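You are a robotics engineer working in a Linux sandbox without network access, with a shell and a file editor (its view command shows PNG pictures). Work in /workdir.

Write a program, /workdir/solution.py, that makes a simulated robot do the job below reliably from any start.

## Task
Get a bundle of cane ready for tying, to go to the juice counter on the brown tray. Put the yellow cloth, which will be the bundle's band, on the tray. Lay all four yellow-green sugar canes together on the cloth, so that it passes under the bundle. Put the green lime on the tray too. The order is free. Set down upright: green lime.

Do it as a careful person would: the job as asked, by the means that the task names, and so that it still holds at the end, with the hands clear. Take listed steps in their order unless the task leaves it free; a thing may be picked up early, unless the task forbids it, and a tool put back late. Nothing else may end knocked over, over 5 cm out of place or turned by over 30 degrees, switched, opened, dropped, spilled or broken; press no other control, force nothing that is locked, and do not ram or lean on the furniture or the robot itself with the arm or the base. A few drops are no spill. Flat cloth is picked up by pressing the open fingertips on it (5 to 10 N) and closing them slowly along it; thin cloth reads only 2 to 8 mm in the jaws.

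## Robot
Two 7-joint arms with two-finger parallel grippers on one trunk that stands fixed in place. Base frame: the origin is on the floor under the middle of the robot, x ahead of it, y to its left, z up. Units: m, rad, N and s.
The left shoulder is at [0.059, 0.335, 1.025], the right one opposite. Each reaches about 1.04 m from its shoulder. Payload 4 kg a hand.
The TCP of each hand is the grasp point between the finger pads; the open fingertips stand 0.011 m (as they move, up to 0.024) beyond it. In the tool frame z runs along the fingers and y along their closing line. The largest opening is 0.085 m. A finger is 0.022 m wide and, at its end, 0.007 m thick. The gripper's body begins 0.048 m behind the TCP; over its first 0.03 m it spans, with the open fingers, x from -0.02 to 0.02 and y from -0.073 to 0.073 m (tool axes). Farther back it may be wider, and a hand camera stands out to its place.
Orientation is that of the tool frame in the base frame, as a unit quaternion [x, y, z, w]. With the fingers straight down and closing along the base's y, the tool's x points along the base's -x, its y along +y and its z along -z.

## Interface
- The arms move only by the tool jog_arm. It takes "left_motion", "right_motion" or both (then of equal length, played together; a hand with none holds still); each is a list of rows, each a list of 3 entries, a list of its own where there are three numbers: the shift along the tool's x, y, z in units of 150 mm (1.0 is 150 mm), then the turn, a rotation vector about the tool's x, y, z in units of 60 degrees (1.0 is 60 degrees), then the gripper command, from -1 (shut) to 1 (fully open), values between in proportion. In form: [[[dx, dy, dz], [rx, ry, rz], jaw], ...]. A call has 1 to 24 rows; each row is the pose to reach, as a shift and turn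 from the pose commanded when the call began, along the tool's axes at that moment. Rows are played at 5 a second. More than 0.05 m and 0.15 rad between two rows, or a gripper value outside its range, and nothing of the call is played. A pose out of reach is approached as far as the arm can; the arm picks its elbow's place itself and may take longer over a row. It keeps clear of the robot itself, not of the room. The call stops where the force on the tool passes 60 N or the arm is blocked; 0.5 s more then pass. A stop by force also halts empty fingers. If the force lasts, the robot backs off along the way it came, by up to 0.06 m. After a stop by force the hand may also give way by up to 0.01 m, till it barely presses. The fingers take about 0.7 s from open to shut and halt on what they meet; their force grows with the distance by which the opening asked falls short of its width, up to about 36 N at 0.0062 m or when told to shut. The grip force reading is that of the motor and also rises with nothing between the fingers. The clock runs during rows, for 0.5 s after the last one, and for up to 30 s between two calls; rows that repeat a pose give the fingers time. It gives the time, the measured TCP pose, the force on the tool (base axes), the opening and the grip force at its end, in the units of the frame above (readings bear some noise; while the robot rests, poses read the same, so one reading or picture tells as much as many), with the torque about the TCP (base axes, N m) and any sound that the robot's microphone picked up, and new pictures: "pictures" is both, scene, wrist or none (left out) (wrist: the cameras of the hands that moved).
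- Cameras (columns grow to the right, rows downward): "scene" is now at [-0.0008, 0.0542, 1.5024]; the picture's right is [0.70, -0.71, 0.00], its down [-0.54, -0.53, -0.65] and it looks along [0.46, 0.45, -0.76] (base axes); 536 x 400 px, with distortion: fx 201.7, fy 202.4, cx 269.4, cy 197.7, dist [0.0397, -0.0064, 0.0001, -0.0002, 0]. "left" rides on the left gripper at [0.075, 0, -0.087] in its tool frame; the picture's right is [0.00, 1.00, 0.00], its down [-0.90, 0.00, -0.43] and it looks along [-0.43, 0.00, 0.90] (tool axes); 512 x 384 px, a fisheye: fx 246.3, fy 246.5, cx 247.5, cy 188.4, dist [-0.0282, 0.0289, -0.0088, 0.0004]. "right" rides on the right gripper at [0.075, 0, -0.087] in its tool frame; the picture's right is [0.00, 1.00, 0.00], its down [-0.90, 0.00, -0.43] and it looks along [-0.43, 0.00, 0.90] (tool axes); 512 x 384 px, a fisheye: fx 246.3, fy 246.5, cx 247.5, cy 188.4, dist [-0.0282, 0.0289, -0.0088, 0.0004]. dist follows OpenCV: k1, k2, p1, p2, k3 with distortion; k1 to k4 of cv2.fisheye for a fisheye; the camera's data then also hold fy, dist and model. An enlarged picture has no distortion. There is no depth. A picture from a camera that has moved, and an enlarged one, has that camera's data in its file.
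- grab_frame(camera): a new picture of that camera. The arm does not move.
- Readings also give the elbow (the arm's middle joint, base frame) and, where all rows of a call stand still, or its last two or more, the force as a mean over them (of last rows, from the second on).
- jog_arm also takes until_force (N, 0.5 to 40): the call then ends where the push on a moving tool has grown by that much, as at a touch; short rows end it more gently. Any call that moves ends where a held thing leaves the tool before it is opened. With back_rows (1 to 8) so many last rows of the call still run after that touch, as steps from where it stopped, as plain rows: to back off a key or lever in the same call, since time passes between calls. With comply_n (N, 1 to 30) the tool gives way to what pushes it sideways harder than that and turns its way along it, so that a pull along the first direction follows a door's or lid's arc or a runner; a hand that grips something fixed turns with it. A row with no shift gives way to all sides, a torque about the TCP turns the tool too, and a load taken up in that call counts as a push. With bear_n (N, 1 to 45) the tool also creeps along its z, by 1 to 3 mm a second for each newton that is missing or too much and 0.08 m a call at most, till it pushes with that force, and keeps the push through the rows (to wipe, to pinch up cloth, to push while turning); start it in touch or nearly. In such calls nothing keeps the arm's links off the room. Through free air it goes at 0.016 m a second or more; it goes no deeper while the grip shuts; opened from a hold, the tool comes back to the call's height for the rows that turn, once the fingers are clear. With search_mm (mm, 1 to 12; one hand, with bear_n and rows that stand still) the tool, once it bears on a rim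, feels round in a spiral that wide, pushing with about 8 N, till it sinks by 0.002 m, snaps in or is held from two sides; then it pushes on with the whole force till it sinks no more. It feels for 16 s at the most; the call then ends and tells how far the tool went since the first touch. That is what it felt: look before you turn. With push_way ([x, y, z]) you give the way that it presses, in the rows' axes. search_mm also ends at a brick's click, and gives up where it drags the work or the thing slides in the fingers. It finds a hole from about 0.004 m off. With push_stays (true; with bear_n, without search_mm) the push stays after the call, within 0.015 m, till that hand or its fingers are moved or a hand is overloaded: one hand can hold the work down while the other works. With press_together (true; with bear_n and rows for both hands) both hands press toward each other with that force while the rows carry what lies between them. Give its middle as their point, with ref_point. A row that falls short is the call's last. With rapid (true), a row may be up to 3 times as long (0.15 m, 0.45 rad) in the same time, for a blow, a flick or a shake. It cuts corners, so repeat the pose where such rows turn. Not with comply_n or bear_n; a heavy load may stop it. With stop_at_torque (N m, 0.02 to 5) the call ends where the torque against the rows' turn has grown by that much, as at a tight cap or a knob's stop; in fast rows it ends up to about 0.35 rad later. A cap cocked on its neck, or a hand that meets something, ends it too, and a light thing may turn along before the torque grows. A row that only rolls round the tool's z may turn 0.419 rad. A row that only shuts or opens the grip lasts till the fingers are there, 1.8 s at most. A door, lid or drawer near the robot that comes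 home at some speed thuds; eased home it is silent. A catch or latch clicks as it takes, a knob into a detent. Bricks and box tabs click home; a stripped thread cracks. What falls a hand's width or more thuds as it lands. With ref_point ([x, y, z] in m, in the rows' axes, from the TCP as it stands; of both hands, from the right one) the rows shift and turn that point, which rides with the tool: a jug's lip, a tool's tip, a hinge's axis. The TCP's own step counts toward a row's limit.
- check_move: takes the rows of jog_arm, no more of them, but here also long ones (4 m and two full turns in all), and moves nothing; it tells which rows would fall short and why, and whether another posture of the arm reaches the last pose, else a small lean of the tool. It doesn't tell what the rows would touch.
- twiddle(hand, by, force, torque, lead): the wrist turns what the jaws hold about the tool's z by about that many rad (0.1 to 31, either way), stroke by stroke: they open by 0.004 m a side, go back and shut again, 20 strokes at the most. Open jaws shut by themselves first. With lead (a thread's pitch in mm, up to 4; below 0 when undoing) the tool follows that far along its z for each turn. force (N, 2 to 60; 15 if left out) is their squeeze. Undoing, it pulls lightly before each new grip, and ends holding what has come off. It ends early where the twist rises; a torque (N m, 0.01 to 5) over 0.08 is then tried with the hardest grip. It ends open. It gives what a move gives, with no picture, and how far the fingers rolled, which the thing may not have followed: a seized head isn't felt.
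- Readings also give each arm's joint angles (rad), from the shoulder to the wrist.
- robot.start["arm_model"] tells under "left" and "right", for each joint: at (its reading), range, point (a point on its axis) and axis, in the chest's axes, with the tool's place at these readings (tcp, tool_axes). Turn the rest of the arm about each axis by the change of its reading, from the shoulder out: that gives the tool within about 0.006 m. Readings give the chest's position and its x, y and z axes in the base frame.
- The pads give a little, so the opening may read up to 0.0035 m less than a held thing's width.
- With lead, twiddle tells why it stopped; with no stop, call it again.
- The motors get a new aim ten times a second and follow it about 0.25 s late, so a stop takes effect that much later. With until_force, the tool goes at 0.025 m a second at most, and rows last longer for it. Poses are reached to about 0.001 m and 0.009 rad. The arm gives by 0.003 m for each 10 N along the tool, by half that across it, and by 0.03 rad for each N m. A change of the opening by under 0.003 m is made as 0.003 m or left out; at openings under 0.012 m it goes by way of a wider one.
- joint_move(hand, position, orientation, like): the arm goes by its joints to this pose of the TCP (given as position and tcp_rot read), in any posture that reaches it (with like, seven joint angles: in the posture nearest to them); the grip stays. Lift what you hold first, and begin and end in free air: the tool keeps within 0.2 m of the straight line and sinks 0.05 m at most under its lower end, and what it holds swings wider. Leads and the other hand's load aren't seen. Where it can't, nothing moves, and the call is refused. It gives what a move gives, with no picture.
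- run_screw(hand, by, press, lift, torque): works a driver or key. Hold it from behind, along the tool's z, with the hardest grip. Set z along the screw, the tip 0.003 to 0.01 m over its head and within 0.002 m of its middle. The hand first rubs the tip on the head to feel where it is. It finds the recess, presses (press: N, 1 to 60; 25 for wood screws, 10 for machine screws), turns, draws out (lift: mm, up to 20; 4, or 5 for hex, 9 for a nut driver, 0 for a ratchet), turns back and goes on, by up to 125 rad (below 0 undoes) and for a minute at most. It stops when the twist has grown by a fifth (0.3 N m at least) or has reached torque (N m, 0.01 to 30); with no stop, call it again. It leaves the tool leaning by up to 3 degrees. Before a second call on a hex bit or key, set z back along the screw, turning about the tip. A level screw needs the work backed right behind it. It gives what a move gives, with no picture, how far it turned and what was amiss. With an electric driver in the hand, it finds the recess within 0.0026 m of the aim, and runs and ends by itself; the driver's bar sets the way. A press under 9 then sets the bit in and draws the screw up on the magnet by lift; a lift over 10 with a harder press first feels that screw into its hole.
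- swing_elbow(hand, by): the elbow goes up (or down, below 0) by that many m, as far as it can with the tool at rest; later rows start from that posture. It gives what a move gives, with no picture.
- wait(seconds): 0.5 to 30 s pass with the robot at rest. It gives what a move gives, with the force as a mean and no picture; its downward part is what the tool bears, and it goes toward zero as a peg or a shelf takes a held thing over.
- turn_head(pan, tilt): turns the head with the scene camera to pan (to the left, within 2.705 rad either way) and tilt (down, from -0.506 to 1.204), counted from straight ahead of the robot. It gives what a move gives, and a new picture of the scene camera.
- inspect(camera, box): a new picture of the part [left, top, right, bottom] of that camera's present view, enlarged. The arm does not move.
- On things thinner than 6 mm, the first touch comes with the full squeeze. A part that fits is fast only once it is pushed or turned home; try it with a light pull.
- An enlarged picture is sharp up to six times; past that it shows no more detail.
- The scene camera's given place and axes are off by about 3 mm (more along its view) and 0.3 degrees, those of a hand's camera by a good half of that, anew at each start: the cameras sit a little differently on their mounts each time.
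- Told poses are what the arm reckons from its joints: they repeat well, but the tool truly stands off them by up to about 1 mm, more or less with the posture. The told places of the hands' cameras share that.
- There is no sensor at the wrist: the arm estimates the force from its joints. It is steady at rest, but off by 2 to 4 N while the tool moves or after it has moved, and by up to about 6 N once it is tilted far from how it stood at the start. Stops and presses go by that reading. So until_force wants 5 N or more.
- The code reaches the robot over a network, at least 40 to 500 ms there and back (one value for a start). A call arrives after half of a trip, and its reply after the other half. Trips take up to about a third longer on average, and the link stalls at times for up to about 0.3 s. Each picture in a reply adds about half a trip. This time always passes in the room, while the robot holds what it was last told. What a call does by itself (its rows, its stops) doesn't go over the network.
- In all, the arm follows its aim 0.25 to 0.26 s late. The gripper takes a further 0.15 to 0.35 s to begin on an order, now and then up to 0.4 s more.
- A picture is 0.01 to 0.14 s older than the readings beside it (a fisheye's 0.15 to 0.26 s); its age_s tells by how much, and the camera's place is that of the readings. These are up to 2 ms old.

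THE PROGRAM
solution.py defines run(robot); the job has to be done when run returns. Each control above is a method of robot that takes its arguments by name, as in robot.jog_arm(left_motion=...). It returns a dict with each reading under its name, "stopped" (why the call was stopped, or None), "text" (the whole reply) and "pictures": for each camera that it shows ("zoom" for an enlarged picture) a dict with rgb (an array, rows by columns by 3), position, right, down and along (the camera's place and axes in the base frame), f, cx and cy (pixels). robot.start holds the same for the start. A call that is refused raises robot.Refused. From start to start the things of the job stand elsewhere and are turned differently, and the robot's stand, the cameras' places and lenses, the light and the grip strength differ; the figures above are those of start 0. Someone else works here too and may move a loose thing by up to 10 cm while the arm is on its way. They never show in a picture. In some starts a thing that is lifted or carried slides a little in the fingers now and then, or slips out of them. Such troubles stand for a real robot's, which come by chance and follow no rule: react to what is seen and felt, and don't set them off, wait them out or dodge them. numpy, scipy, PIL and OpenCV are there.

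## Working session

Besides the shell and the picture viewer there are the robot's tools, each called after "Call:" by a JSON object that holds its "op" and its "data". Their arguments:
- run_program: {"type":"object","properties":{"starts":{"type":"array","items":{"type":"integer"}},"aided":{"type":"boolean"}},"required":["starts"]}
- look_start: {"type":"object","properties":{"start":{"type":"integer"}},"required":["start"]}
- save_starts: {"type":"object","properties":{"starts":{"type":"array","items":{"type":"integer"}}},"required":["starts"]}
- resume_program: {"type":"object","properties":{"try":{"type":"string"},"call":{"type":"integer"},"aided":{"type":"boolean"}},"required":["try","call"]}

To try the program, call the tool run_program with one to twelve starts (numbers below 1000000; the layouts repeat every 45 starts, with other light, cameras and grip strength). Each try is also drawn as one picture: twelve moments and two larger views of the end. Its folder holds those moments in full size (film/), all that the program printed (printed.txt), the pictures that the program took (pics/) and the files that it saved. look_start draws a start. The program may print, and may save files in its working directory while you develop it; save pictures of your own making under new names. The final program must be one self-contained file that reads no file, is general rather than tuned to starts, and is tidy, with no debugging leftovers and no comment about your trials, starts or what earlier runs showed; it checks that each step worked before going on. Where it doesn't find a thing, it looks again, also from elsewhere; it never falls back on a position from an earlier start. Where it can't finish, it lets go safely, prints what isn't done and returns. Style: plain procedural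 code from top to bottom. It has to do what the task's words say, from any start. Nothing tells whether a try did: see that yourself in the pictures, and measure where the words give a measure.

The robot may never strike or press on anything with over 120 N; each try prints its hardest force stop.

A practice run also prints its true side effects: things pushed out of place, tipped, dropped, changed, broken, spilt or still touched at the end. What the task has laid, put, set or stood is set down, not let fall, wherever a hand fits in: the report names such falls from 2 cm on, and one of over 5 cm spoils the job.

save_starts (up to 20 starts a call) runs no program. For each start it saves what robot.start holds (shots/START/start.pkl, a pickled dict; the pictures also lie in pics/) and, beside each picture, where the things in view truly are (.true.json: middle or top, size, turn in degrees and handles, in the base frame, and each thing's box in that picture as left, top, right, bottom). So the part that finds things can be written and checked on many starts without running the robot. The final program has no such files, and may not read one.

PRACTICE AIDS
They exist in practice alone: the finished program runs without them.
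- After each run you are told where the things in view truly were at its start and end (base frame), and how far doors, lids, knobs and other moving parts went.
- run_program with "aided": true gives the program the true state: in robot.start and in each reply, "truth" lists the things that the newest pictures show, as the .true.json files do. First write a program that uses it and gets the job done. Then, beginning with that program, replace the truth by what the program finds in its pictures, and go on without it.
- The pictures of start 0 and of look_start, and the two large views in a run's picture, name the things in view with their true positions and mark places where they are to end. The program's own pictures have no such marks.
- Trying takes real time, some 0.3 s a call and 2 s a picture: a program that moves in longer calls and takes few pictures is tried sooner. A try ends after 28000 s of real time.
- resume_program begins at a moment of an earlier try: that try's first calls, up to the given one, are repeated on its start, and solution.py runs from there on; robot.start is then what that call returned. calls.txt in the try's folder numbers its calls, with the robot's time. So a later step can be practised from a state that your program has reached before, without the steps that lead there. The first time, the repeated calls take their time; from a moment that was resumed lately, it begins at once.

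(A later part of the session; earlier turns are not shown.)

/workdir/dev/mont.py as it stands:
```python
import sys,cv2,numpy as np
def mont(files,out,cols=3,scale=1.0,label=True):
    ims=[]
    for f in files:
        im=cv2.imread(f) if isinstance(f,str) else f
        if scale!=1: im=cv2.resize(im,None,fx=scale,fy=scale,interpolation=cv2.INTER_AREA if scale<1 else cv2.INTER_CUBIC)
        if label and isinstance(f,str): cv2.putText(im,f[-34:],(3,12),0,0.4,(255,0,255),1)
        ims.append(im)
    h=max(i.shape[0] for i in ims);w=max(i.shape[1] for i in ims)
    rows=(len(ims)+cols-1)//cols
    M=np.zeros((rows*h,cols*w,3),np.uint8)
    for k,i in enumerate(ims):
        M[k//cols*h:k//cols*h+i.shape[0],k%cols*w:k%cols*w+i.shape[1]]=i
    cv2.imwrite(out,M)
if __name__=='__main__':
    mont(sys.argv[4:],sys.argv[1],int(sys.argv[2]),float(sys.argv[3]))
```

Call:
{"op": "run_program", "data": {"starts": [490,495,496,503,507,509,513,519,523,527,530,533], "aided": false}}

```text
start 490: the program ran to its end; ended at 323 s after 128 calls; force stops 0; side effects: none; picture: runs/043_start490/film.png
truly, at the start (base frame, m): yellow wiping cloth middle [0.647, -0.052, 0.901], its own corners [[0.536, 0.062, 0.901], [0.531, -0.156, 0.902], [0.751, -0.162, 0.901], [0.756, 0.056, 0.902]], 100% lying open; tray1 top [0.615, 0.291, 0.904], turned 173.0 degrees; sugar cane middle [0.75, -0.21, 0.914], turned -90.0 degrees; sugar cane middle [0.75, -0.275, 0.914], turned -90.0 degrees; sugar cane middle [0.75, -0.34, 0.914], turned -90.0 degrees; sugar cane middle [0.75, -0.4, 0.914], turned -90.0 degrees; green lime middle [0.828, -0.144, 0.926], turned -96.0 degrees; serving tray middle [0.615, 0.291, 0.909], turned 173.0 degrees
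truly, at the end (base frame, m): yellow wiping cloth middle [0.606, 0.228, 0.905], its own corners [[0.504, 0.337, 0.905], [0.484, 0.152, 0.906], [0.702, 0.126, 0.905], [0.72, 0.308, 0.905]], 89% lying open; tray1 top [0.615, 0.291, 0.904], turned 173.0 degrees; sugar cane middle [0.615, 0.272, 0.919], turned -97.0 degrees; sugar cane middle [0.611, 0.244, 0.919], turned -97.0 degrees; sugar cane middle [0.606, 0.215, 0.919], turned -97.0 degrees; sugar cane middle [0.606, 0.186, 0.919], turned -97.0 degrees; green lime middle [0.672, 0.411, 0.93], turned -57.0 degrees; washed lettuce middle [0.595, 0.68, 0.93], turned -109.0 degrees; side plate middle [0.595, 0.68, 0.91], turned 27.0 degrees; serving tray middle [0.615, 0.291, 0.909], turned 173.0 degrees
truly, parts that move: kitchen scale tare button slides from 0 (shut) to 2 (open) mm: -0 at the start, -0 to -0 on the way, -0 at the end; vegetable bench top drawer slides from 0 (shut) to 432 (open) mm: 0 at the start, 0 to 0 on the way, 0 at the end; spray bottle trigger turns from 0 (shut) to 20 (open) degrees: -0 at the start, -0 to -0 on the way, -0 at the end; vegetable bench door turns from 0 (shut) to 95 (open) degrees: 0 at the start, 0 to 0 on the way, 0 at the end; salad spinner crank turns from 0 (shut) to 360 (open) degrees: 0 at the start, 0 to 0 on the way, 0 at the end; sanitiser dispenser button slides from 0 (shut) to 4 (open) mm: -0 at the start, -0 to -0 on the way, -0 at the end; salad spinner basket turns from 0 (shut) to 360 (open) degrees: 0 at the start, 0 to 0 on the way, 0 at the end; salad spinner lid turns from 0 (shut) to 85 (open) degrees: -0 at the start, -0 to -0 on the way, -0 at the end
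done

start 495: the program ran to its end; ended at 266 s after 98 calls; force stops 0; side effects: none; picture: runs/043_start495/film.png
truly, at the start (base frame, m): yellow wiping cloth middle [0.459, 0.456, 0.901], its own corners [[0.3, 0.459, 0.901], [0.45, 0.301, 0.902], [0.61, 0.452, 0.901], [0.46, 0.61, 0.902]], 100% lying open; tray1 top [0.226, 0.707, 0.904], turned -135.0 degrees; sugar cane middle [0.643, 0.417, 0.914], turned -45.0 degrees; sugar cane middle [0.689, 0.371, 0.914], turned -45.0 degrees; sugar cane middle [0.735, 0.325, 0.914], turned -45.0 degrees; sugar cane middle [0.778, 0.283, 0.914], turned -45.0 degrees; green lime middle [0.819, 0.568, 0.926], turned 142.0 degrees; serving tray middle [0.226, 0.707, 0.909], turned -135.0 degrees
truly, at the end (base frame, m): yellow wiping cloth middle [0.272, 0.659, 0.905], its own corners [[0.125, 0.638, 0.905], [0.261, 0.516, 0.906], [0.413, 0.676, 0.905], [0.274, 0.797, 0.907]], 87% lying open; tray1 top [0.226, 0.707, 0.904], turned -135.0 degrees; sugar cane middle [0.246, 0.691, 0.919], turned -46.0 degrees; sugar cane middle [0.267, 0.67, 0.919], turned -46.0 degrees; sugar cane middle [0.287, 0.65, 0.919], turned -46.0 degrees; sugar cane middle [0.309, 0.629, 0.919], turned -46.0 degrees; green lime middle [0.169, 0.827, 0.93], turned -133.0 degrees; serving tray middle [0.226, 0.707, 0.909], turned -135.0 degrees; kitchen scale tare button middle [0.427, 0.802, 0.919], slid to -0.0 (shut 0.0, open 0.002); kitchen scale middle [0.449, 0.902, 0.909], turned -45.0 degrees; vegetable bench top drawer middle [0.223, 0.718, 0.717], slid to 0.0 (shut 0.0, open 0.432); washed lettuce middle [-0.096, 0.937, 0.93], turned -64.0 degrees; side plate middle [-0.096, 0.937, 0.91], turned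 72.0 degrees; salad spinner crank middle [0.231, 1.105, 0.938], turned to 0.0 degrees (shut 0.0, open 360.0); spray bottle trigger middle [0.642, 0.765, 1.125], turned to -0.0 degrees (shut 0.0, open 20.0)
truly, parts that move: kitchen scale tare button slides from 0 (shut) to 2 (open) mm: -0 at the start, -0 to -0 on the way, -0 at the end; vegetable bench top drawer slides from 0 (shut) to 432 (open) mm: 0 at the start, 0 to 0 on the way, 0 at the end; salad spinner crank turns from 0 (shut) to 360 (open) degrees: 0 at the start, 0 to 0 on the way, 0 at the end; spray bottle trigger turns from 0 (shut) to 20 (open) degrees: -0 at the start, -0 to -0 on the way, -0 at the end; sanitiser dispenser button slides from 0 (shut) to 4 (open) mm: -0 at the start, -0 to -0 on the way, -0 at the end; salad spinner basket turns from 0 (shut) to 360 (open) degrees: 0 at the start, 0 to 0 on the way, 0 at the end; salad spinner lid turns from 0 (shut) to 85 (open) degrees: -0 at the start, -0 to -0 on the way, -0 at the end
done

start 496: the program ran to its end; ended at 320 s after 127 calls; force stops 0; side effects: none; picture: runs/043_start496/film.png
truly, at the start (base frame, m): yellow wiping cloth middle [0.647, 0.048, 0.901], its own corners [[0.536, 0.162, 0.901], [0.531, -0.056, 0.902], [0.751, -0.062, 0.901], [0.756, 0.156, 0.902]], 100% lying open; tray1 top [0.66, 0.39, 0.904], turned 180.0 degrees; sugar cane middle [0.75, -0.11, 0.914], turned -90.0 degrees; sugar cane middle [0.75, -0.175, 0.914], turned -90.0 degrees; sugar cane middle [0.75, -0.24, 0.914], turned -90.0 degrees; sugar cane middle [0.75, -0.3, 0.914], turned -90.0 degrees; green lime middle [0.955, -0.115, 0.926], turned -139.0 degrees; serving tray middle [0.66, 0.39, 0.909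], turned 180.0 degrees
truly, at the end (base frame, m): yellow wiping cloth middle [0.661, 0.324, 0.905], its own corners [[0.545, 0.418, 0.905], [0.55, 0.232, 0.906], [0.77, 0.231, 0.905], [0.762, 0.422, 0.905]], 90% lying open; tray1 top [0.66, 0.39, 0.904], turned 180.0 degrees; sugar cane middle [0.661, 0.366, 0.919], turned -91.0 degrees; sugar cane middle [0.661, 0.338, 0.919], turned -91.0 degrees; sugar cane middle [0.663, 0.309, 0.919], turned -91.0 degrees; sugar cane middle [0.663, 0.28, 0.92], turned -91.0 degrees; green lime middle [0.702, 0.516, 0.93], turned -102.0 degrees; washed lettuce middle [0.595, 0.78, 0.93], turned -109.0 degrees; side plate middle [0.595, 0.78, 0.91], turned 27.0 degrees; serving tray middle [0.66, 0.39, 0.909], turned 180.0 degrees
truly, parts that move: kitchen scale tare button slides from 0 (shut) to 2 (open) mm: -0 at the start, -0 to -0 on the way, -0 at the end; vegetable bench top drawer slides from 0 (shut) to 432 (open) mm: 0 at the start, 0 to 0 on the way, 0 at the end; spray bottle trigger turns from 0 (shut) to 20 (open) degrees: -0 at the start, -0 to -0 on the way, -0 at the end; salad spinner crank turns from 0 (shut) to 360 (open) degrees: 0 at the start, 0 to 0 on the way, 0 at the end; sanitiser dispenser button slides from 0 (shut) to 4 (open) mm: -0 at the start, -0 to -0 on the way, -0 at the end; salad spinner basket turns from 0 (shut) to 360 (open) degrees: 0 at the start, 0 to 0 on the way, 0 at the end; salad spinner lid turns from 0 (shut) to 85 (open) degrees: -0 at the start, -0 to -0 on the way, -0 at the end
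done

start 503: the program ran to its end; ended at 322 s after 116 calls; force stops 0; side effects: none; picture: runs/043_start503/film.png
truly, at the start (base frame, m): yellow wiping cloth middle [0.668, -0.176, 0.901], its own corners [[0.671, -0.017, 0.901], [0.513, -0.167, 0.902], [0.664, -0.327, 0.901], [0.822, -0.177, 0.902]], 100% lying open; tray1 top [0.87, 0.073, 0.904], turned 136.0 degrees; sugar cane middle [0.629, -0.361, 0.914], turned -135.0 degrees; sugar cane middle [0.583, -0.407, 0.914], turned -135.0 degrees; sugar cane middle [0.537, -0.453, 0.914], turned -135.0 degrees; sugar cane middle [0.495, -0.495, 0.914], turned -135.0 degrees; green lime middle [0.846, -0.542, 0.926], turned 12.0 degrees
truly, at the end (base frame, m): yellow wiping cloth middle [0.827, 0.029, 0.905], its own corners [[0.812, 0.177, 0.905], [0.686, 0.044, 0.906], [0.842, -0.111, 0.905], [0.967, 0.023, 0.905]], 88% lying open; tray1 top [0.87, 0.073, 0.904], turned 136.0 degrees; sugar cane middle [0.859, 0.063, 0.92], turned -135.0 degrees; sugar cane middle [0.84, 0.042, 0.919], turned -135.0 degrees; sugar cane middle [0.82, 0.021, 0.919], turned -135.0 degrees; sugar cane middle [0.801, -0.001, 0.919], turned -135.0 degrees; green lime middle [0.933, 0.19, 0.93], turned 118.0 degrees
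truly, parts that move: kitchen scale tare button slides from 0 (shut) to 2 (open) mm: -0 at the start, -0 to -0 on the way, -0 at the end; vegetable bench top drawer slides from 0 (shut) to 432 (open) mm: 0 at the start, 0 to 0 on the way, 0 at the end; spray bottle trigger turns from 0 (shut) to 20 (open) degrees: -0 at the start, -0 to -0 on the way, -0 at the end; salad spinner crank turns from 0 (shut) to 360 (open) degrees: 0 at the start, 0 to 0 on the way, 0 at the end; sanitiser dispenser button slides from 0 (shut) to 4 (open) mm: -0 at the start, -0 to -0 on the way, -0 at the end
done

start 507: the program ran to its end; ended at 313 s after 115 calls; force stops 0; side effects: none; picture: runs/043_start507/film.png
truly, at the start (base frame, m): yellow wiping cloth middle [0.647, 0.048, 0.901], its own corners [[0.536, 0.162, 0.901], [0.531, -0.056, 0.902], [0.751, -0.062, 0.901], [0.756, 0.156, 0.902]], 100% lying open; tray1 top [0.66, 0.39, 0.904], turned 180.0 degrees; sugar cane middle [0.75, -0.11, 0.914], turned -90.0 degrees; sugar cane middle [0.75, -0.175, 0.914], turned -90.0 degrees; sugar cane middle [0.75, -0.24, 0.914], turned -90.0 degrees; sugar cane middle [0.75, -0.3, 0.914], turned -90.0 degrees; green lime middle [0.866, 0.202, 0.926], turned 7.0 degrees; serving tray middle [0.66, 0.39, 0.909], turned 180.0 degrees
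truly, at the end (base frame, m): yellow wiping cloth middle [0.659, 0.328, 0.905], its own corners [[0.545, 0.426, 0.905], [0.546, 0.239, 0.906], [0.766, 0.234, 0.905], [0.762, 0.425, 0.906]], 91% lying open; tray1 top [0.66, 0.39, 0.904], turned 180.0 degrees; sugar cane middle [0.658, 0.37, 0.919], turned -91.0 degrees; sugar cane middle [0.66, 0.342, 0.919], turned -91.0 degrees; sugar cane middle [0.66, 0.313, 0.919], turned -91.0 degrees; sugar cane middle [0.661, 0.284, 0.919], turned -91.0 degrees; green lime middle [0.707, 0.516, 0.93], turned 36.0 degrees; washed lettuce middle [0.595, 0.78, 0.93], turned -109.0 degrees; side plate middle [0.595, 0.78, 0.91], turned 27.0 degrees; serving tray middle [0.66, 0.39, 0.909], turned 180.0 degrees
truly, parts that move: kitchen scale tare button slides from 0 (shut) to 2 (open) mm: -0 at the start, -0 to -0 on the way, -0 at the end; vegetable bench top drawer slides from 0 (shut) to 432 (open) mm: 0 at the start, 0 to 0 on the way, 0 at the end; spray bottle trigger turns from 0 (shut) to 20 (open) degrees: -0 at the start, -0 to -0 on the way, -0 at the end; salad spinner crank turns from 0 (shut) to 360 (open) degrees: 0 at the start, 0 to 0 on the way, 0 at the end; sanitiser dispenser button slides from 0 (shut) to 4 (open) mm: -0 at the start, -0 to -0 on the way, -0 at the end; salad spinner basket turns from 0 (shut) to 360 (open) degrees: 0 at the start, 0 to 0 on the way, 0 at the end; salad spinner lid turns from 0 (shut) to 85 (open) degrees: -0 at the start, -0 to -0 on the way, -0 at the end
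done

start 509: the program ran to its end; ended at 294 s after 101 calls; force stops 0; side effects: none; picture: runs/043_start509/film.png
truly, at the start (base frame, m): yellow wiping cloth middle [0.598, -0.176, 0.901], its own corners [[0.6, -0.017, 0.901], [0.442, -0.167, 0.902], [0.593, -0.327, 0.901], [0.751, -0.177, 0.902]], 100% lying open; tray1 top [0.842, 0.046, 0.904], turned -43.0 degrees; sugar cane middle [0.559, -0.361, 0.914], turned -135.0 degrees; sugar cane middle [0.513, -0.407, 0.914], turned -135.0 degrees; sugar cane middle [0.467, -0.453, 0.914], turned -135.0 degrees; sugar cane middle [0.424, -0.495, 0.914], turned -135.0 degrees; green lime middle [0.827, -0.527, 0.926], turned 127.0 degrees
truly, at the end (base frame, m): yellow wiping cloth middle [0.809, -0.025, 0.905], its own corners [[0.813, 0.125, 0.905], [0.665, 0.004, 0.906], [0.802, -0.168, 0.905], [0.95, -0.045, 0.906]], 92% lying open; tray1 top [0.842, 0.046, 0.904], turned -43.0 degrees; sugar cane middle [0.824, 0.026, 0.92], turned -135.0 degrees; sugar cane middle [0.804, 0.005, 0.919], turned -135.0 degrees; sugar cane middle [0.785, -0.017, 0.92], turned -135.0 degrees; sugar cane middle [0.766, -0.038, 0.919], turned -135.0 degrees; green lime middle [0.903, 0.161, 0.93], turned -153.0 degrees; sanitiser dispenser button middle [0.713, -0.572, 1.345], slid to -0.0 (shut 0.0, open 0.004)
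truly, parts that move: sanitiser dispenser button slides from 0 (shut) to 4 (open) mm: -0 at the start, -0 to -0 on the way, -0 at the end; kitchen scale tare button slides from 0 (shut) to 2 (open) mm: -0 at the start, -0 to -0 on the way, -0 at the end; vegetable bench top drawer slides from 0 (shut) to 432 (open) mm: 0 at the start, 0 to 0 on the way, 0 at the end; spray bottle trigger turns from 0 (shut) to 20 (open) degrees: -0 at the start, -0 to -0 on the way, -0 at the end; salad spinner crank turns from 0 (shut) to 360 (open) degrees: 0 at the start, 0 to 0 on the way, 0 at the end
done

start 513: the program ran to its end; ended at 323 s after 121 calls; force stops 0; side effects: none; picture: runs/043_start513/film.png
truly, at the start (base frame, m): yellow wiping cloth middle [0.647, 0.048, 0.901], its own corners [[0.536, 0.162, 0.901], [0.531, -0.056, 0.902], [0.751, -0.062, 0.901], [0.756, 0.156, 0.902]], 100% lying open; tray1 top [0.66, 0.39, 0.904], turned 180.0 degrees; sugar cane middle [0.75, -0.11, 0.914], turned -90.0 degrees; sugar cane middle [0.75, -0.175, 0.914], turned -90.0 degrees; sugar cane middle [0.75, -0.24, 0.914], turned -90.0 degrees; sugar cane middle [0.75, -0.3, 0.914], turned -90.0 degrees; green lime middle [0.84, 0.131, 0.926], turned 134.0 degrees
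truly, at the end (base frame, m): yellow wiping cloth middle [0.661, 0.323, 0.905], its own corners [[0.545, 0.42, 0.905], [0.548, 0.231, 0.906], [0.768, 0.228, 0.905], [0.762, 0.42, 0.905]], 91% lying open; tray1 top [0.66, 0.39, 0.904], turned 180.0 degrees; sugar cane middle [0.661, 0.366, 0.919], turned -91.0 degrees; sugar cane middle [0.661, 0.337, 0.919], turned -91.0 degrees; sugar cane middle [0.66, 0.308, 0.919], turned -91.0 degrees; sugar cane middle [0.66, 0.279, 0.919], turned -91.0 degrees; green lime middle [0.704, 0.514, 0.93], turned 172.0 degrees; washed lettuce middle [0.595, 0.78, 0.93], turned -109.0 degrees; side plate middle [0.595, 0.78, 0.91], turned 27.0 degrees; serving tray middle [0.66, 0.39, 0.909], turned 180.0 degrees
truly, parts that move: kitchen scale tare button slides from 0 (shut) to 2 (open) mm: -0 at the start, -0 to -0 on the way, -0 at the end; vegetable bench top drawer slides from 0 (shut) to 432 (open) mm: 0 at the start, 0 to 0 on the way, 0 at the end; spray bottle trigger turns from 0 (shut) to 20 (open) degrees: -0 at the start, -0 to -0 on the way, -0 at the end; salad spinner crank turns from 0 (shut) to 360 (open) degrees: 0 at the start, 0 to 0 on the way, 0 at the end; sanitiser dispenser button slides from 0 (shut) to 4 (open) mm: -0 at the start, -0 to -0 on the way, -0 at the end; salad spinner basket turns from 0 (shut) to 360 (open) degrees: 0 at the start, 0 to 0 on the way, 0 at the end; salad spinner lid turns from 0 (shut) to 85 (open) degrees: -0 at the start, -0 to -0 on the way, -0 at the end
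the lime is not where it was; looking again
done

start 519: the program ran to its end; ended at 332 s after 119 calls; force stops 0; side effects: none; picture: runs/043_start519/film.png
truly, at the start (base frame, m): yellow wiping cloth middle [0.647, 0.048, 0.901], its own corners [[0.536, 0.162, 0.901], [0.531, -0.056, 0.902], [0.751, -0.062, 0.901], [0.756, 0.156, 0.902]], 100% lying open; tray1 top [0.66, 0.39, 0.904], turned 180.0 degrees; sugar cane middle [0.75, -0.11, 0.914], turned -90.0 degrees; sugar cane middle [0.75, -0.175, 0.914], turned -90.0 degrees; sugar cane middle [0.75, -0.24, 0.914], turned -90.0 degrees; sugar cane middle [0.75, -0.3, 0.914], turned -90.0 degrees; green lime middle [0.85, 0.068, 0.926], turned -97.0 degrees; serving tray middle [0.66, 0.39, 0.909], turned 180.0 degrees
truly, at the end (base frame, m): yellow wiping cloth middle [0.661, 0.322, 0.905], its own corners [[0.542, 0.413, 0.905], [0.551, 0.23, 0.906], [0.771, 0.231, 0.905], [0.76, 0.423, 0.905]], 90% lying open; tray1 top [0.66, 0.39, 0.904], turned 180.0 degrees; sugar cane middle [0.662, 0.366, 0.919], turned -90.0 degrees; sugar cane middle [0.662, 0.338, 0.919], turned -90.0 degrees; sugar cane middle [0.664, 0.308, 0.919], turned -90.0 degrees; sugar cane middle [0.664, 0.28, 0.919], turned -90.0 degrees; green lime middle [0.702, 0.515, 0.93], turned -61.0 degrees; washed lettuce middle [0.595, 0.78, 0.93], turned -109.0 degrees; side plate middle [0.595, 0.78, 0.91], turned 27.0 degrees; serving tray middle [0.66, 0.39, 0.909], turned 180.0 degrees
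truly, parts that move: kitchen scale tare button slides from 0 (shut) to 2 (open) mm: -0 at the start, -0 to -0 on the way, -0 at the end; vegetable bench top drawer slides from 0 (shut) to 432 (open) mm: 0 at the start, 0 to 0 on the way, 0 at the end; salad spinner crank turns from 0 (shut) to 360 (open) degrees: 0 at the start, 0 to 0 on the way, 0 at the end; spray bottle trigger turns from 0 (shut) to 20 (open) degrees: -0 at the start, -0 to -0 on the way, -0 at the end; sanitiser dispenser button slides from 0 (shut) to 4 (open) mm: -0 at the start, -0 to -0 on the way, -0 at the end; salad spinner basket turns from 0 (shut) to 360 (open) degrees: 0 at the start, 0 to 0 on the way, 0 at the end; salad spinner lid turns from 0 (shut) to 85 (open) degrees: -0 at the start, -0 to -0 on the way, -0 at the end
done

start 523: the program ran to its end; ended at 342 s after 127 calls; force stops 0; side effects: none; picture: runs/043_start523/film.png
truly, at the start (base frame, m): yellow wiping cloth middle [0.647, -0.052, 0.901], its own corners [[0.536, 0.062, 0.901], [0.531, -0.156, 0.902], [0.751, -0.162, 0.901], [0.756, 0.056, 0.902]], 100% lying open; tray1 top [0.66, 0.29, 0.904], turned 180.0 degrees; sugar cane middle [0.75, -0.21, 0.914], turned -90.0 degrees; sugar cane middle [0.75, -0.275, 0.914], turned -90.0 degrees; sugar cane middle [0.75, -0.34, 0.914], turned -90.0 degrees; sugar cane middle [0.75, -0.4, 0.914], turned -90.0 degrees; green lime middle [0.811, -0.135, 0.926], turned -149.0 degrees; serving tray middle [0.66, 0.29, 0.909], turned 180.0 degrees
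truly, at the end (base frame, m): yellow wiping cloth middle [0.662, 0.232, 0.905], its own corners [[0.545, 0.326, 0.905], [0.552, 0.136, 0.906], [0.771, 0.143, 0.905], [0.762, 0.329, 0.905]], 90% lying open; tray1 top [0.66, 0.29, 0.904], turned 180.0 degrees; sugar cane middle [0.663, 0.277, 0.919], turned -91.0 degrees; sugar cane middle [0.66, 0.249, 0.919], turned -91.0 degrees; sugar cane middle [0.663, 0.22, 0.919], turned -91.0 degrees; sugar cane middle [0.663, 0.191, 0.919], turned -91.0 degrees; green lime middle [0.703, 0.417, 0.93], turned -81.0 degrees; washed lettuce middle [0.595, 0.68, 0.93], turned -109.0 degrees; side plate middle [0.595, 0.68, 0.91], turned 27.0 degrees; serving tray middle [0.66, 0.29, 0.909], turned 180.0 degrees
truly, parts that move: kitchen scale tare button slides from 0 (shut) to 2 (open) mm: -0 at the start, -0 to -0 on the way, -0 at the end; vegetable bench top drawer slides from 0 (shut) to 432 (open) mm: 0 at the start, 0 to 0 on the way, 0 at the end; salad spinner crank turns from 0 (shut) to 360 (open) degrees: 0 at the start, 0 to 0 on the way, 0 at the end; sanitiser dispenser button slides from 0 (shut) to 4 (open) mm: -0 at the start, -0 to -0 on the way, -0 at the end; salad spinner basket turns from 0 (shut) to 360 (open) degrees: 0 at the start, 0 to 0 on the way, 0 at the end; salad spinner lid turns from 0 (shut) to 85 (open) degrees: -0 at the start, -0 to -0 on the way, -0 at the end
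done

start 527: the program ran to its end; ended at 361 s after 136 calls; force stops 0; side effects: none; picture: runs/043_start527/film.png
truly, at the start (base frame, m): yellow wiping cloth middle [0.647, -0.002, 0.901], its own corners [[0.536, 0.112, 0.901], [0.531, -0.106, 0.902], [0.751, -0.112, 0.901], [0.756, 0.106, 0.902]], 100% lying open; tray1 top [0.661, 0.368, 0.904], turned 179.0 degrees; sugar cane middle [0.75, -0.16, 0.914], turned -90.0 degrees; sugar cane middle [0.75, -0.225, 0.914], turned -90.0 degrees; sugar cane middle [0.75, -0.29, 0.914], turned -90.0 degrees; sugar cane middle [0.75, -0.35, 0.914], turned -90.0 degrees; green lime middle [0.977, -0.202, 0.926], turned 153.0 degrees; serving tray middle [0.661, 0.368, 0.909], turned 179.0 degrees
truly, at the end (base frame, m): yellow wiping cloth middle [0.659, 0.307, 0.905], its own corners [[0.545, 0.402, 0.905], [0.544, 0.221, 0.906], [0.764, 0.213, 0.905], [0.762, 0.402, 0.907]], 89% lying open; tray1 top [0.661, 0.368, 0.904], turned 179.0 degrees; sugar cane middle [0.662, 0.351, 0.919], turned -92.0 degrees; sugar cane middle [0.662, 0.322, 0.919], turned -92.0 degrees; sugar cane middle [0.66, 0.294, 0.919], turned -92.0 degrees; sugar cane middle [0.662, 0.265, 0.919], turned -92.0 degrees; green lime middle [0.707, 0.493, 0.93], turned -150.0 degrees; washed lettuce middle [0.595, 0.73, 0.93], turned -109.0 degrees; side plate middle [0.595, 0.73, 0.91], turned 27.0 degrees; serving tray middle [0.661, 0.368, 0.909], turned 179.0 degrees
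truly, parts that move: kitchen scale tare button slides from 0 (shut) to 2 (open) mm: -0 at the start, -0 to -0 on the way, -0 at the end; vegetable bench top drawer slides from 0 (shut) to 432 (open) mm: 0 at the start, 0 to 0 on the way, 0 at the end; salad spinner crank turns from 0 (shut) to 360 (open) degrees: 0 at the start, 0 to 0 on the way, 0 at the end; vegetable bench middle drawer slides from 0 (shut) to 432 (open) mm: 0 at the start, 0 to 0 on the way, 0 at the end; sanitiser dispenser button slides from 0 (shut) to 4 (open) mm: -0 at the start, -0 to -0 on the way, -0 at the end; spray bottle trigger turns from 0 (shut) to 20 (open) degrees: -0 at the start, -0 to -0 on the way, -0 at the end; salad spinner basket turns from 0 (shut) to 360 (open) degrees: 0 at the start, 0 to 0 on the way, 0 at the end; salad spinner lid turns from 0 (shut) to 85 (open) degrees: -0 at the start, -0 to -0 on the way, -0 at the end
done

start 530: the program ran to its end; ended at 365 s after 127 calls; force stops 0; side effects: none; picture: runs/043_start530/film.png
truly, at the start (base frame, m): yellow wiping cloth middle [0.647, -0.052, 0.901], its own corners [[0.536, 0.062, 0.901], [0.531, -0.156, 0.902], [0.751, -0.162, 0.901], [0.756, 0.056, 0.902]], 100% lying open; tray1 top [0.66, 0.29, 0.904], turned 180.0 degrees; sugar cane middle [0.75, -0.21, 0.914], turned -90.0 degrees; sugar cane middle [0.75, -0.275, 0.914], turned -90.0 degrees; sugar cane middle [0.75, -0.34, 0.914], turned -90.0 degrees; sugar cane middle [0.75, -0.4, 0.914], turned -90.0 degrees; green lime middle [0.888, -0.107, 0.926], turned 52.0 degrees; serving tray middle [0.66, 0.29, 0.909], turned 180.0 degrees
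truly, at the end (base frame, m): yellow wiping cloth middle [0.663, 0.228, 0.905], its own corners [[0.547, 0.326, 0.905], [0.553, 0.133, 0.906], [0.773, 0.138, 0.905], [0.763, 0.328, 0.906]], 91% lying open; tray1 top [0.66, 0.29, 0.904], turned 180.0 degrees; sugar cane middle [0.665, 0.271, 0.919], turned -88.0 degrees; sugar cane middle [0.663, 0.242, 0.919], turned -88.0 degrees; sugar cane middle [0.667, 0.212, 0.919], turned -89.0 degrees; sugar cane middle [0.668, 0.184, 0.919], turned -89.0 degrees; green lime middle [0.702, 0.416, 0.93], turned 87.0 degrees; washed lettuce middle [0.595, 0.68, 0.93], turned -109.0 degrees; side plate middle [0.595, 0.68, 0.91], turned 27.0 degrees; serving tray middle [0.66, 0.29, 0.909], turned 180.0 degrees
truly, parts that move: kitchen scale tare button slides from 0 (shut) to 2 (open) mm: -0 at the start, -0 to -0 on the way, -0 at the end; vegetable bench top drawer slides from 0 (shut) to 432 (open) mm: 0 at the start, 0 to 0 on the way, 0 at the end; salad spinner crank turns from 0 (shut) to 360 (open) degrees: 0 at the start, 0 to 0 on the way, 0 at the end; spray bottle trigger turns from 0 (shut) to 20 (open) degrees: -0 at the start, -0 to -0 on the way, -0 at the end; sanitiser dispenser button slides from 0 (shut) to 4 (open) mm: -0 at the start, -0 to -0 on the way, -0 at the end; salad spinner basket turns from 0 (shut) to 360 (open) degrees: 0 at the start, 0 to 0 on the way, 0 at the end; salad spinner lid turns from 0 (shut) to 85 (open) degrees: -0 at the start, -0 to -0 on the way, -0 at the end
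done

start 533: the program ran to its end; ended at 353 s after 137 calls; force stops 0; side effects: none; picture: runs/043_start533/film.png
truly, at the start (base frame, m): yellow wiping cloth middle [0.647, -0.002, 0.901], its own corners [[0.536, 0.113, 0.901], [0.531, -0.105, 0.902], [0.751, -0.112, 0.901], [0.756, 0.106, 0.902]], 100% lying open; tray1 top [0.66, 0.34, 0.904], turned -180.0 degrees; sugar cane middle [0.75, -0.16, 0.914], turned -90.0 degrees; sugar cane middle [0.75, -0.225, 0.914], turned -90.0 degrees; sugar cane middle [0.75, -0.29, 0.914], turned -90.0 degrees; sugar cane middle [0.75, -0.35, 0.914], turned -90.0 degrees; green lime middle [0.972, -0.175, 0.926], turned -139.0 degrees
truly, at the end (base frame, m): yellow wiping cloth middle [0.661, 0.284, 0.906], its own corners [[0.545, 0.373, 0.905], [0.548, 0.198, 0.906], [0.768, 0.191, 0.905], [0.762, 0.376, 0.906]], 86% lying open; tray1 top [0.66, 0.34, 0.904], turned 180.0 degrees; sugar cane middle [0.662, 0.328, 0.919], turned -90.0 degrees; sugar cane middle [0.664, 0.269, 0.919], turned -89.0 degrees; sugar cane middle [0.663, 0.298, 0.919], turned -89.0 degrees; sugar cane middle [0.665, 0.24, 0.919], turned -89.0 degrees; green lime middle [0.703, 0.468, 0.93], turned -119.0 degrees; washed lettuce middle [0.595, 0.73, 0.93], turned -109.0 degrees; side plate middle [0.595, 0.73, 0.91], turned 27.0 degrees; serving tray middle [0.66, 0.34, 0.909], turned 180.0 degrees
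truly, parts that move: kitchen scale tare button slides from 0 (shut) to 2 (open) mm: -0 at the start, -0 to -0 on the way, -0 at the end; vegetable bench top drawer slides from 0 (shut) to 432 (open) mm: 0 at the start, 0 to 0 on the way, 0 at the end; salad spinner crank turns from 0 (shut) to 360 (open) degrees: 0 at the start, 0 to 0 on the way, 0 at the end; sanitiser dispenser button slides from 0 (shut) to 4 (open) mm: -0 at the start, -0 to -0 on the way, -0 at the end; spray bottle trigger turns from 0 (shut) to 20 (open) degrees: -0 at the start, -0 to -0 on the way, -0 at the end; salad spinner basket turns from 0 (shut) to 360 (open) degrees: 0 at the start, 0 to 0 on the way, 0 at the end; salad spinner lid turns from 0 (shut) to 85 (open) degrees: -0 at the start, -0 to -0 on the way, -0 at the end
done
```

```bash
cd /workdir; cmp solution.py runs/043_start533/solution.py && echo same; cp solution.py dev/solution_043.py; python3 - <<'E'
import glob,sys,cv2; sys.path.insert(0,'dev')
from mont import mont
ims=[]
for s in (490,495,496,503,507,509,513,519,523,527,530,533):
    f=sorted(glob.glob(f'runs/043_start{s}/pics/*_left.png'))[-1]
    im=cv2.imread(f)[20:330,50:450].copy(); cv2.putText(im,str(s),(5,20),0,0.7,(255,255,255),2); ims.append(im)
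mont(ims,'/tmp/m.png',4,1.0,False)
fs=sorted(glob.glob('runs/043_start513/pics/*.png')); k=[i for i,f in enumerate(fs) if 'scene' in f][2]
mont(fs[k-4:k]+fs[k+2:k+4],'/tmp/n.png',3,0.8)
E
```

```text
same
```

View /tmp/m.png

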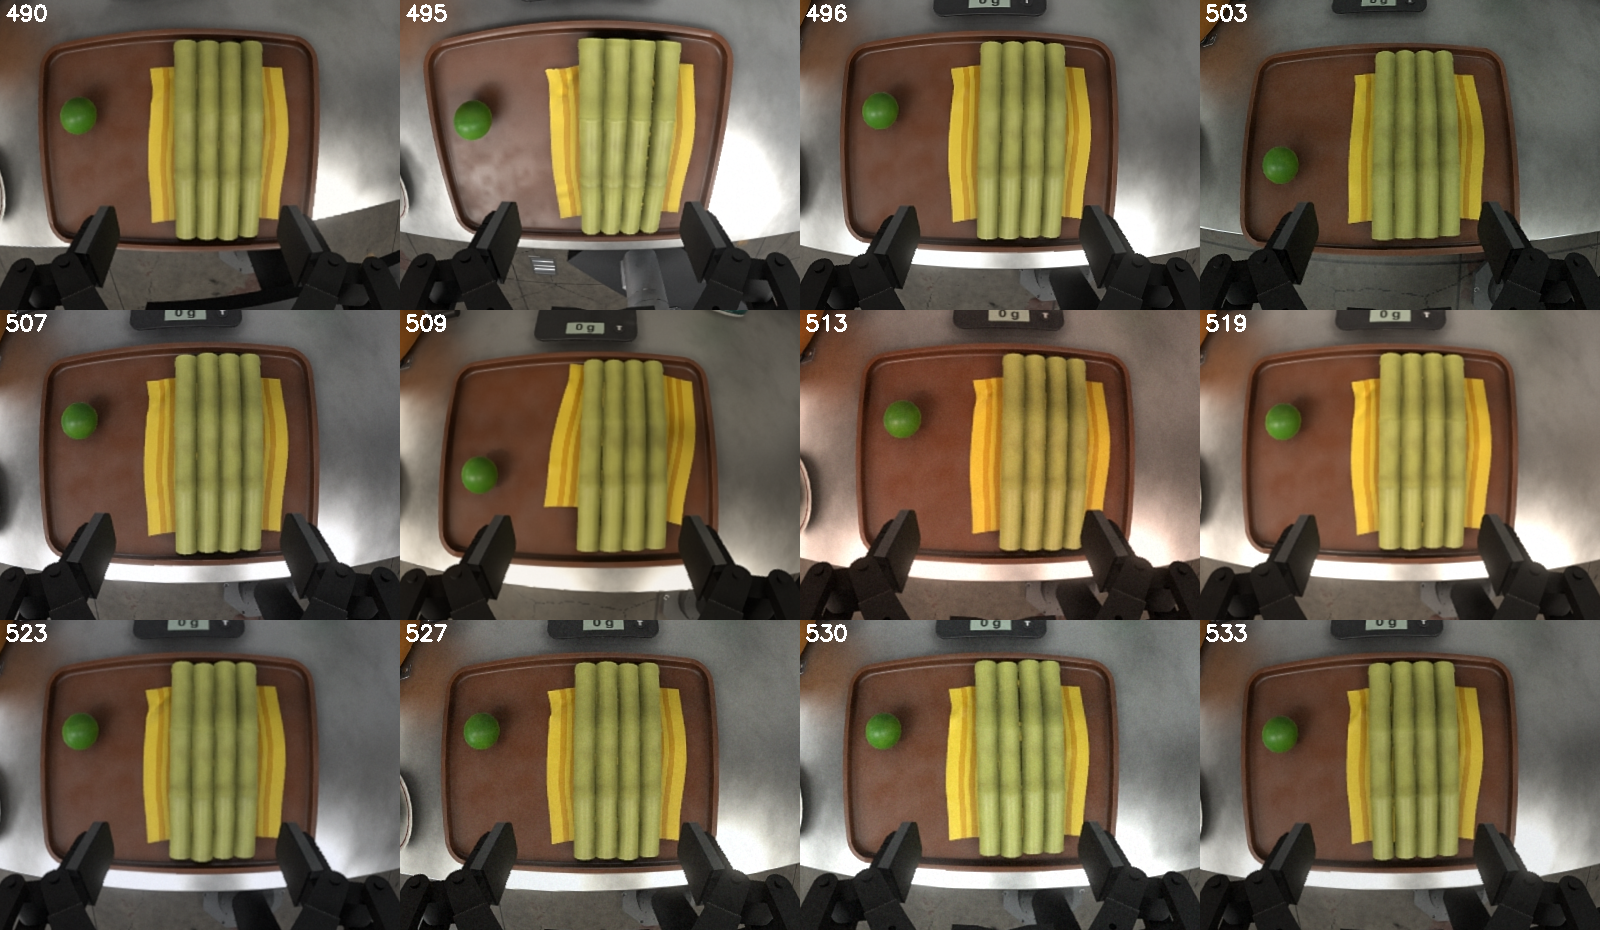

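View /tmp/n.png

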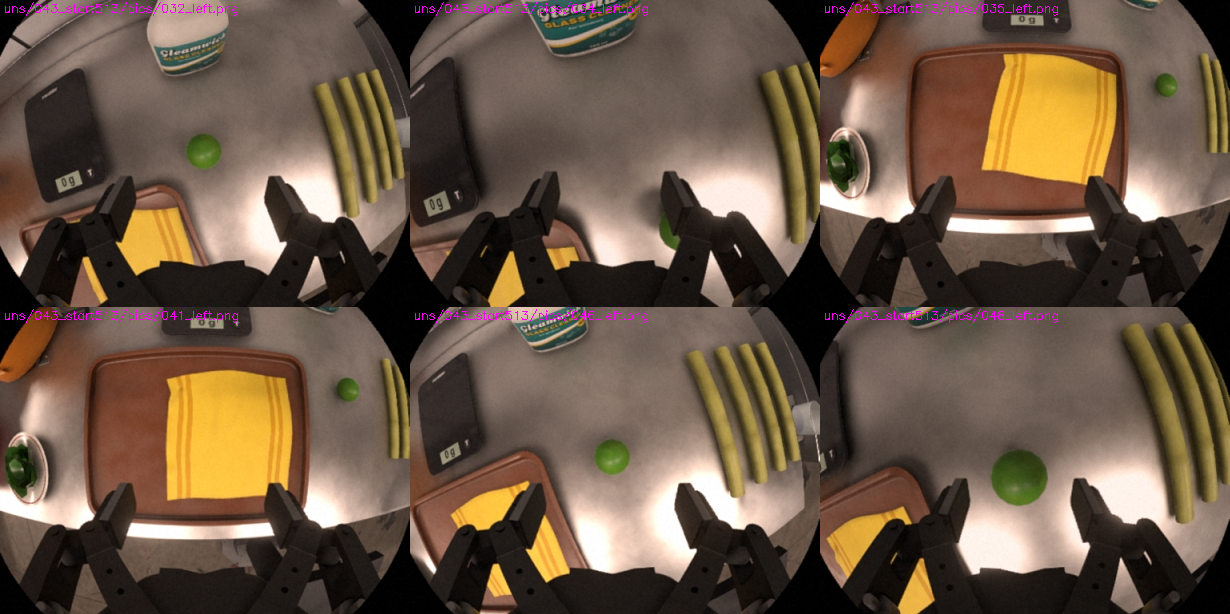

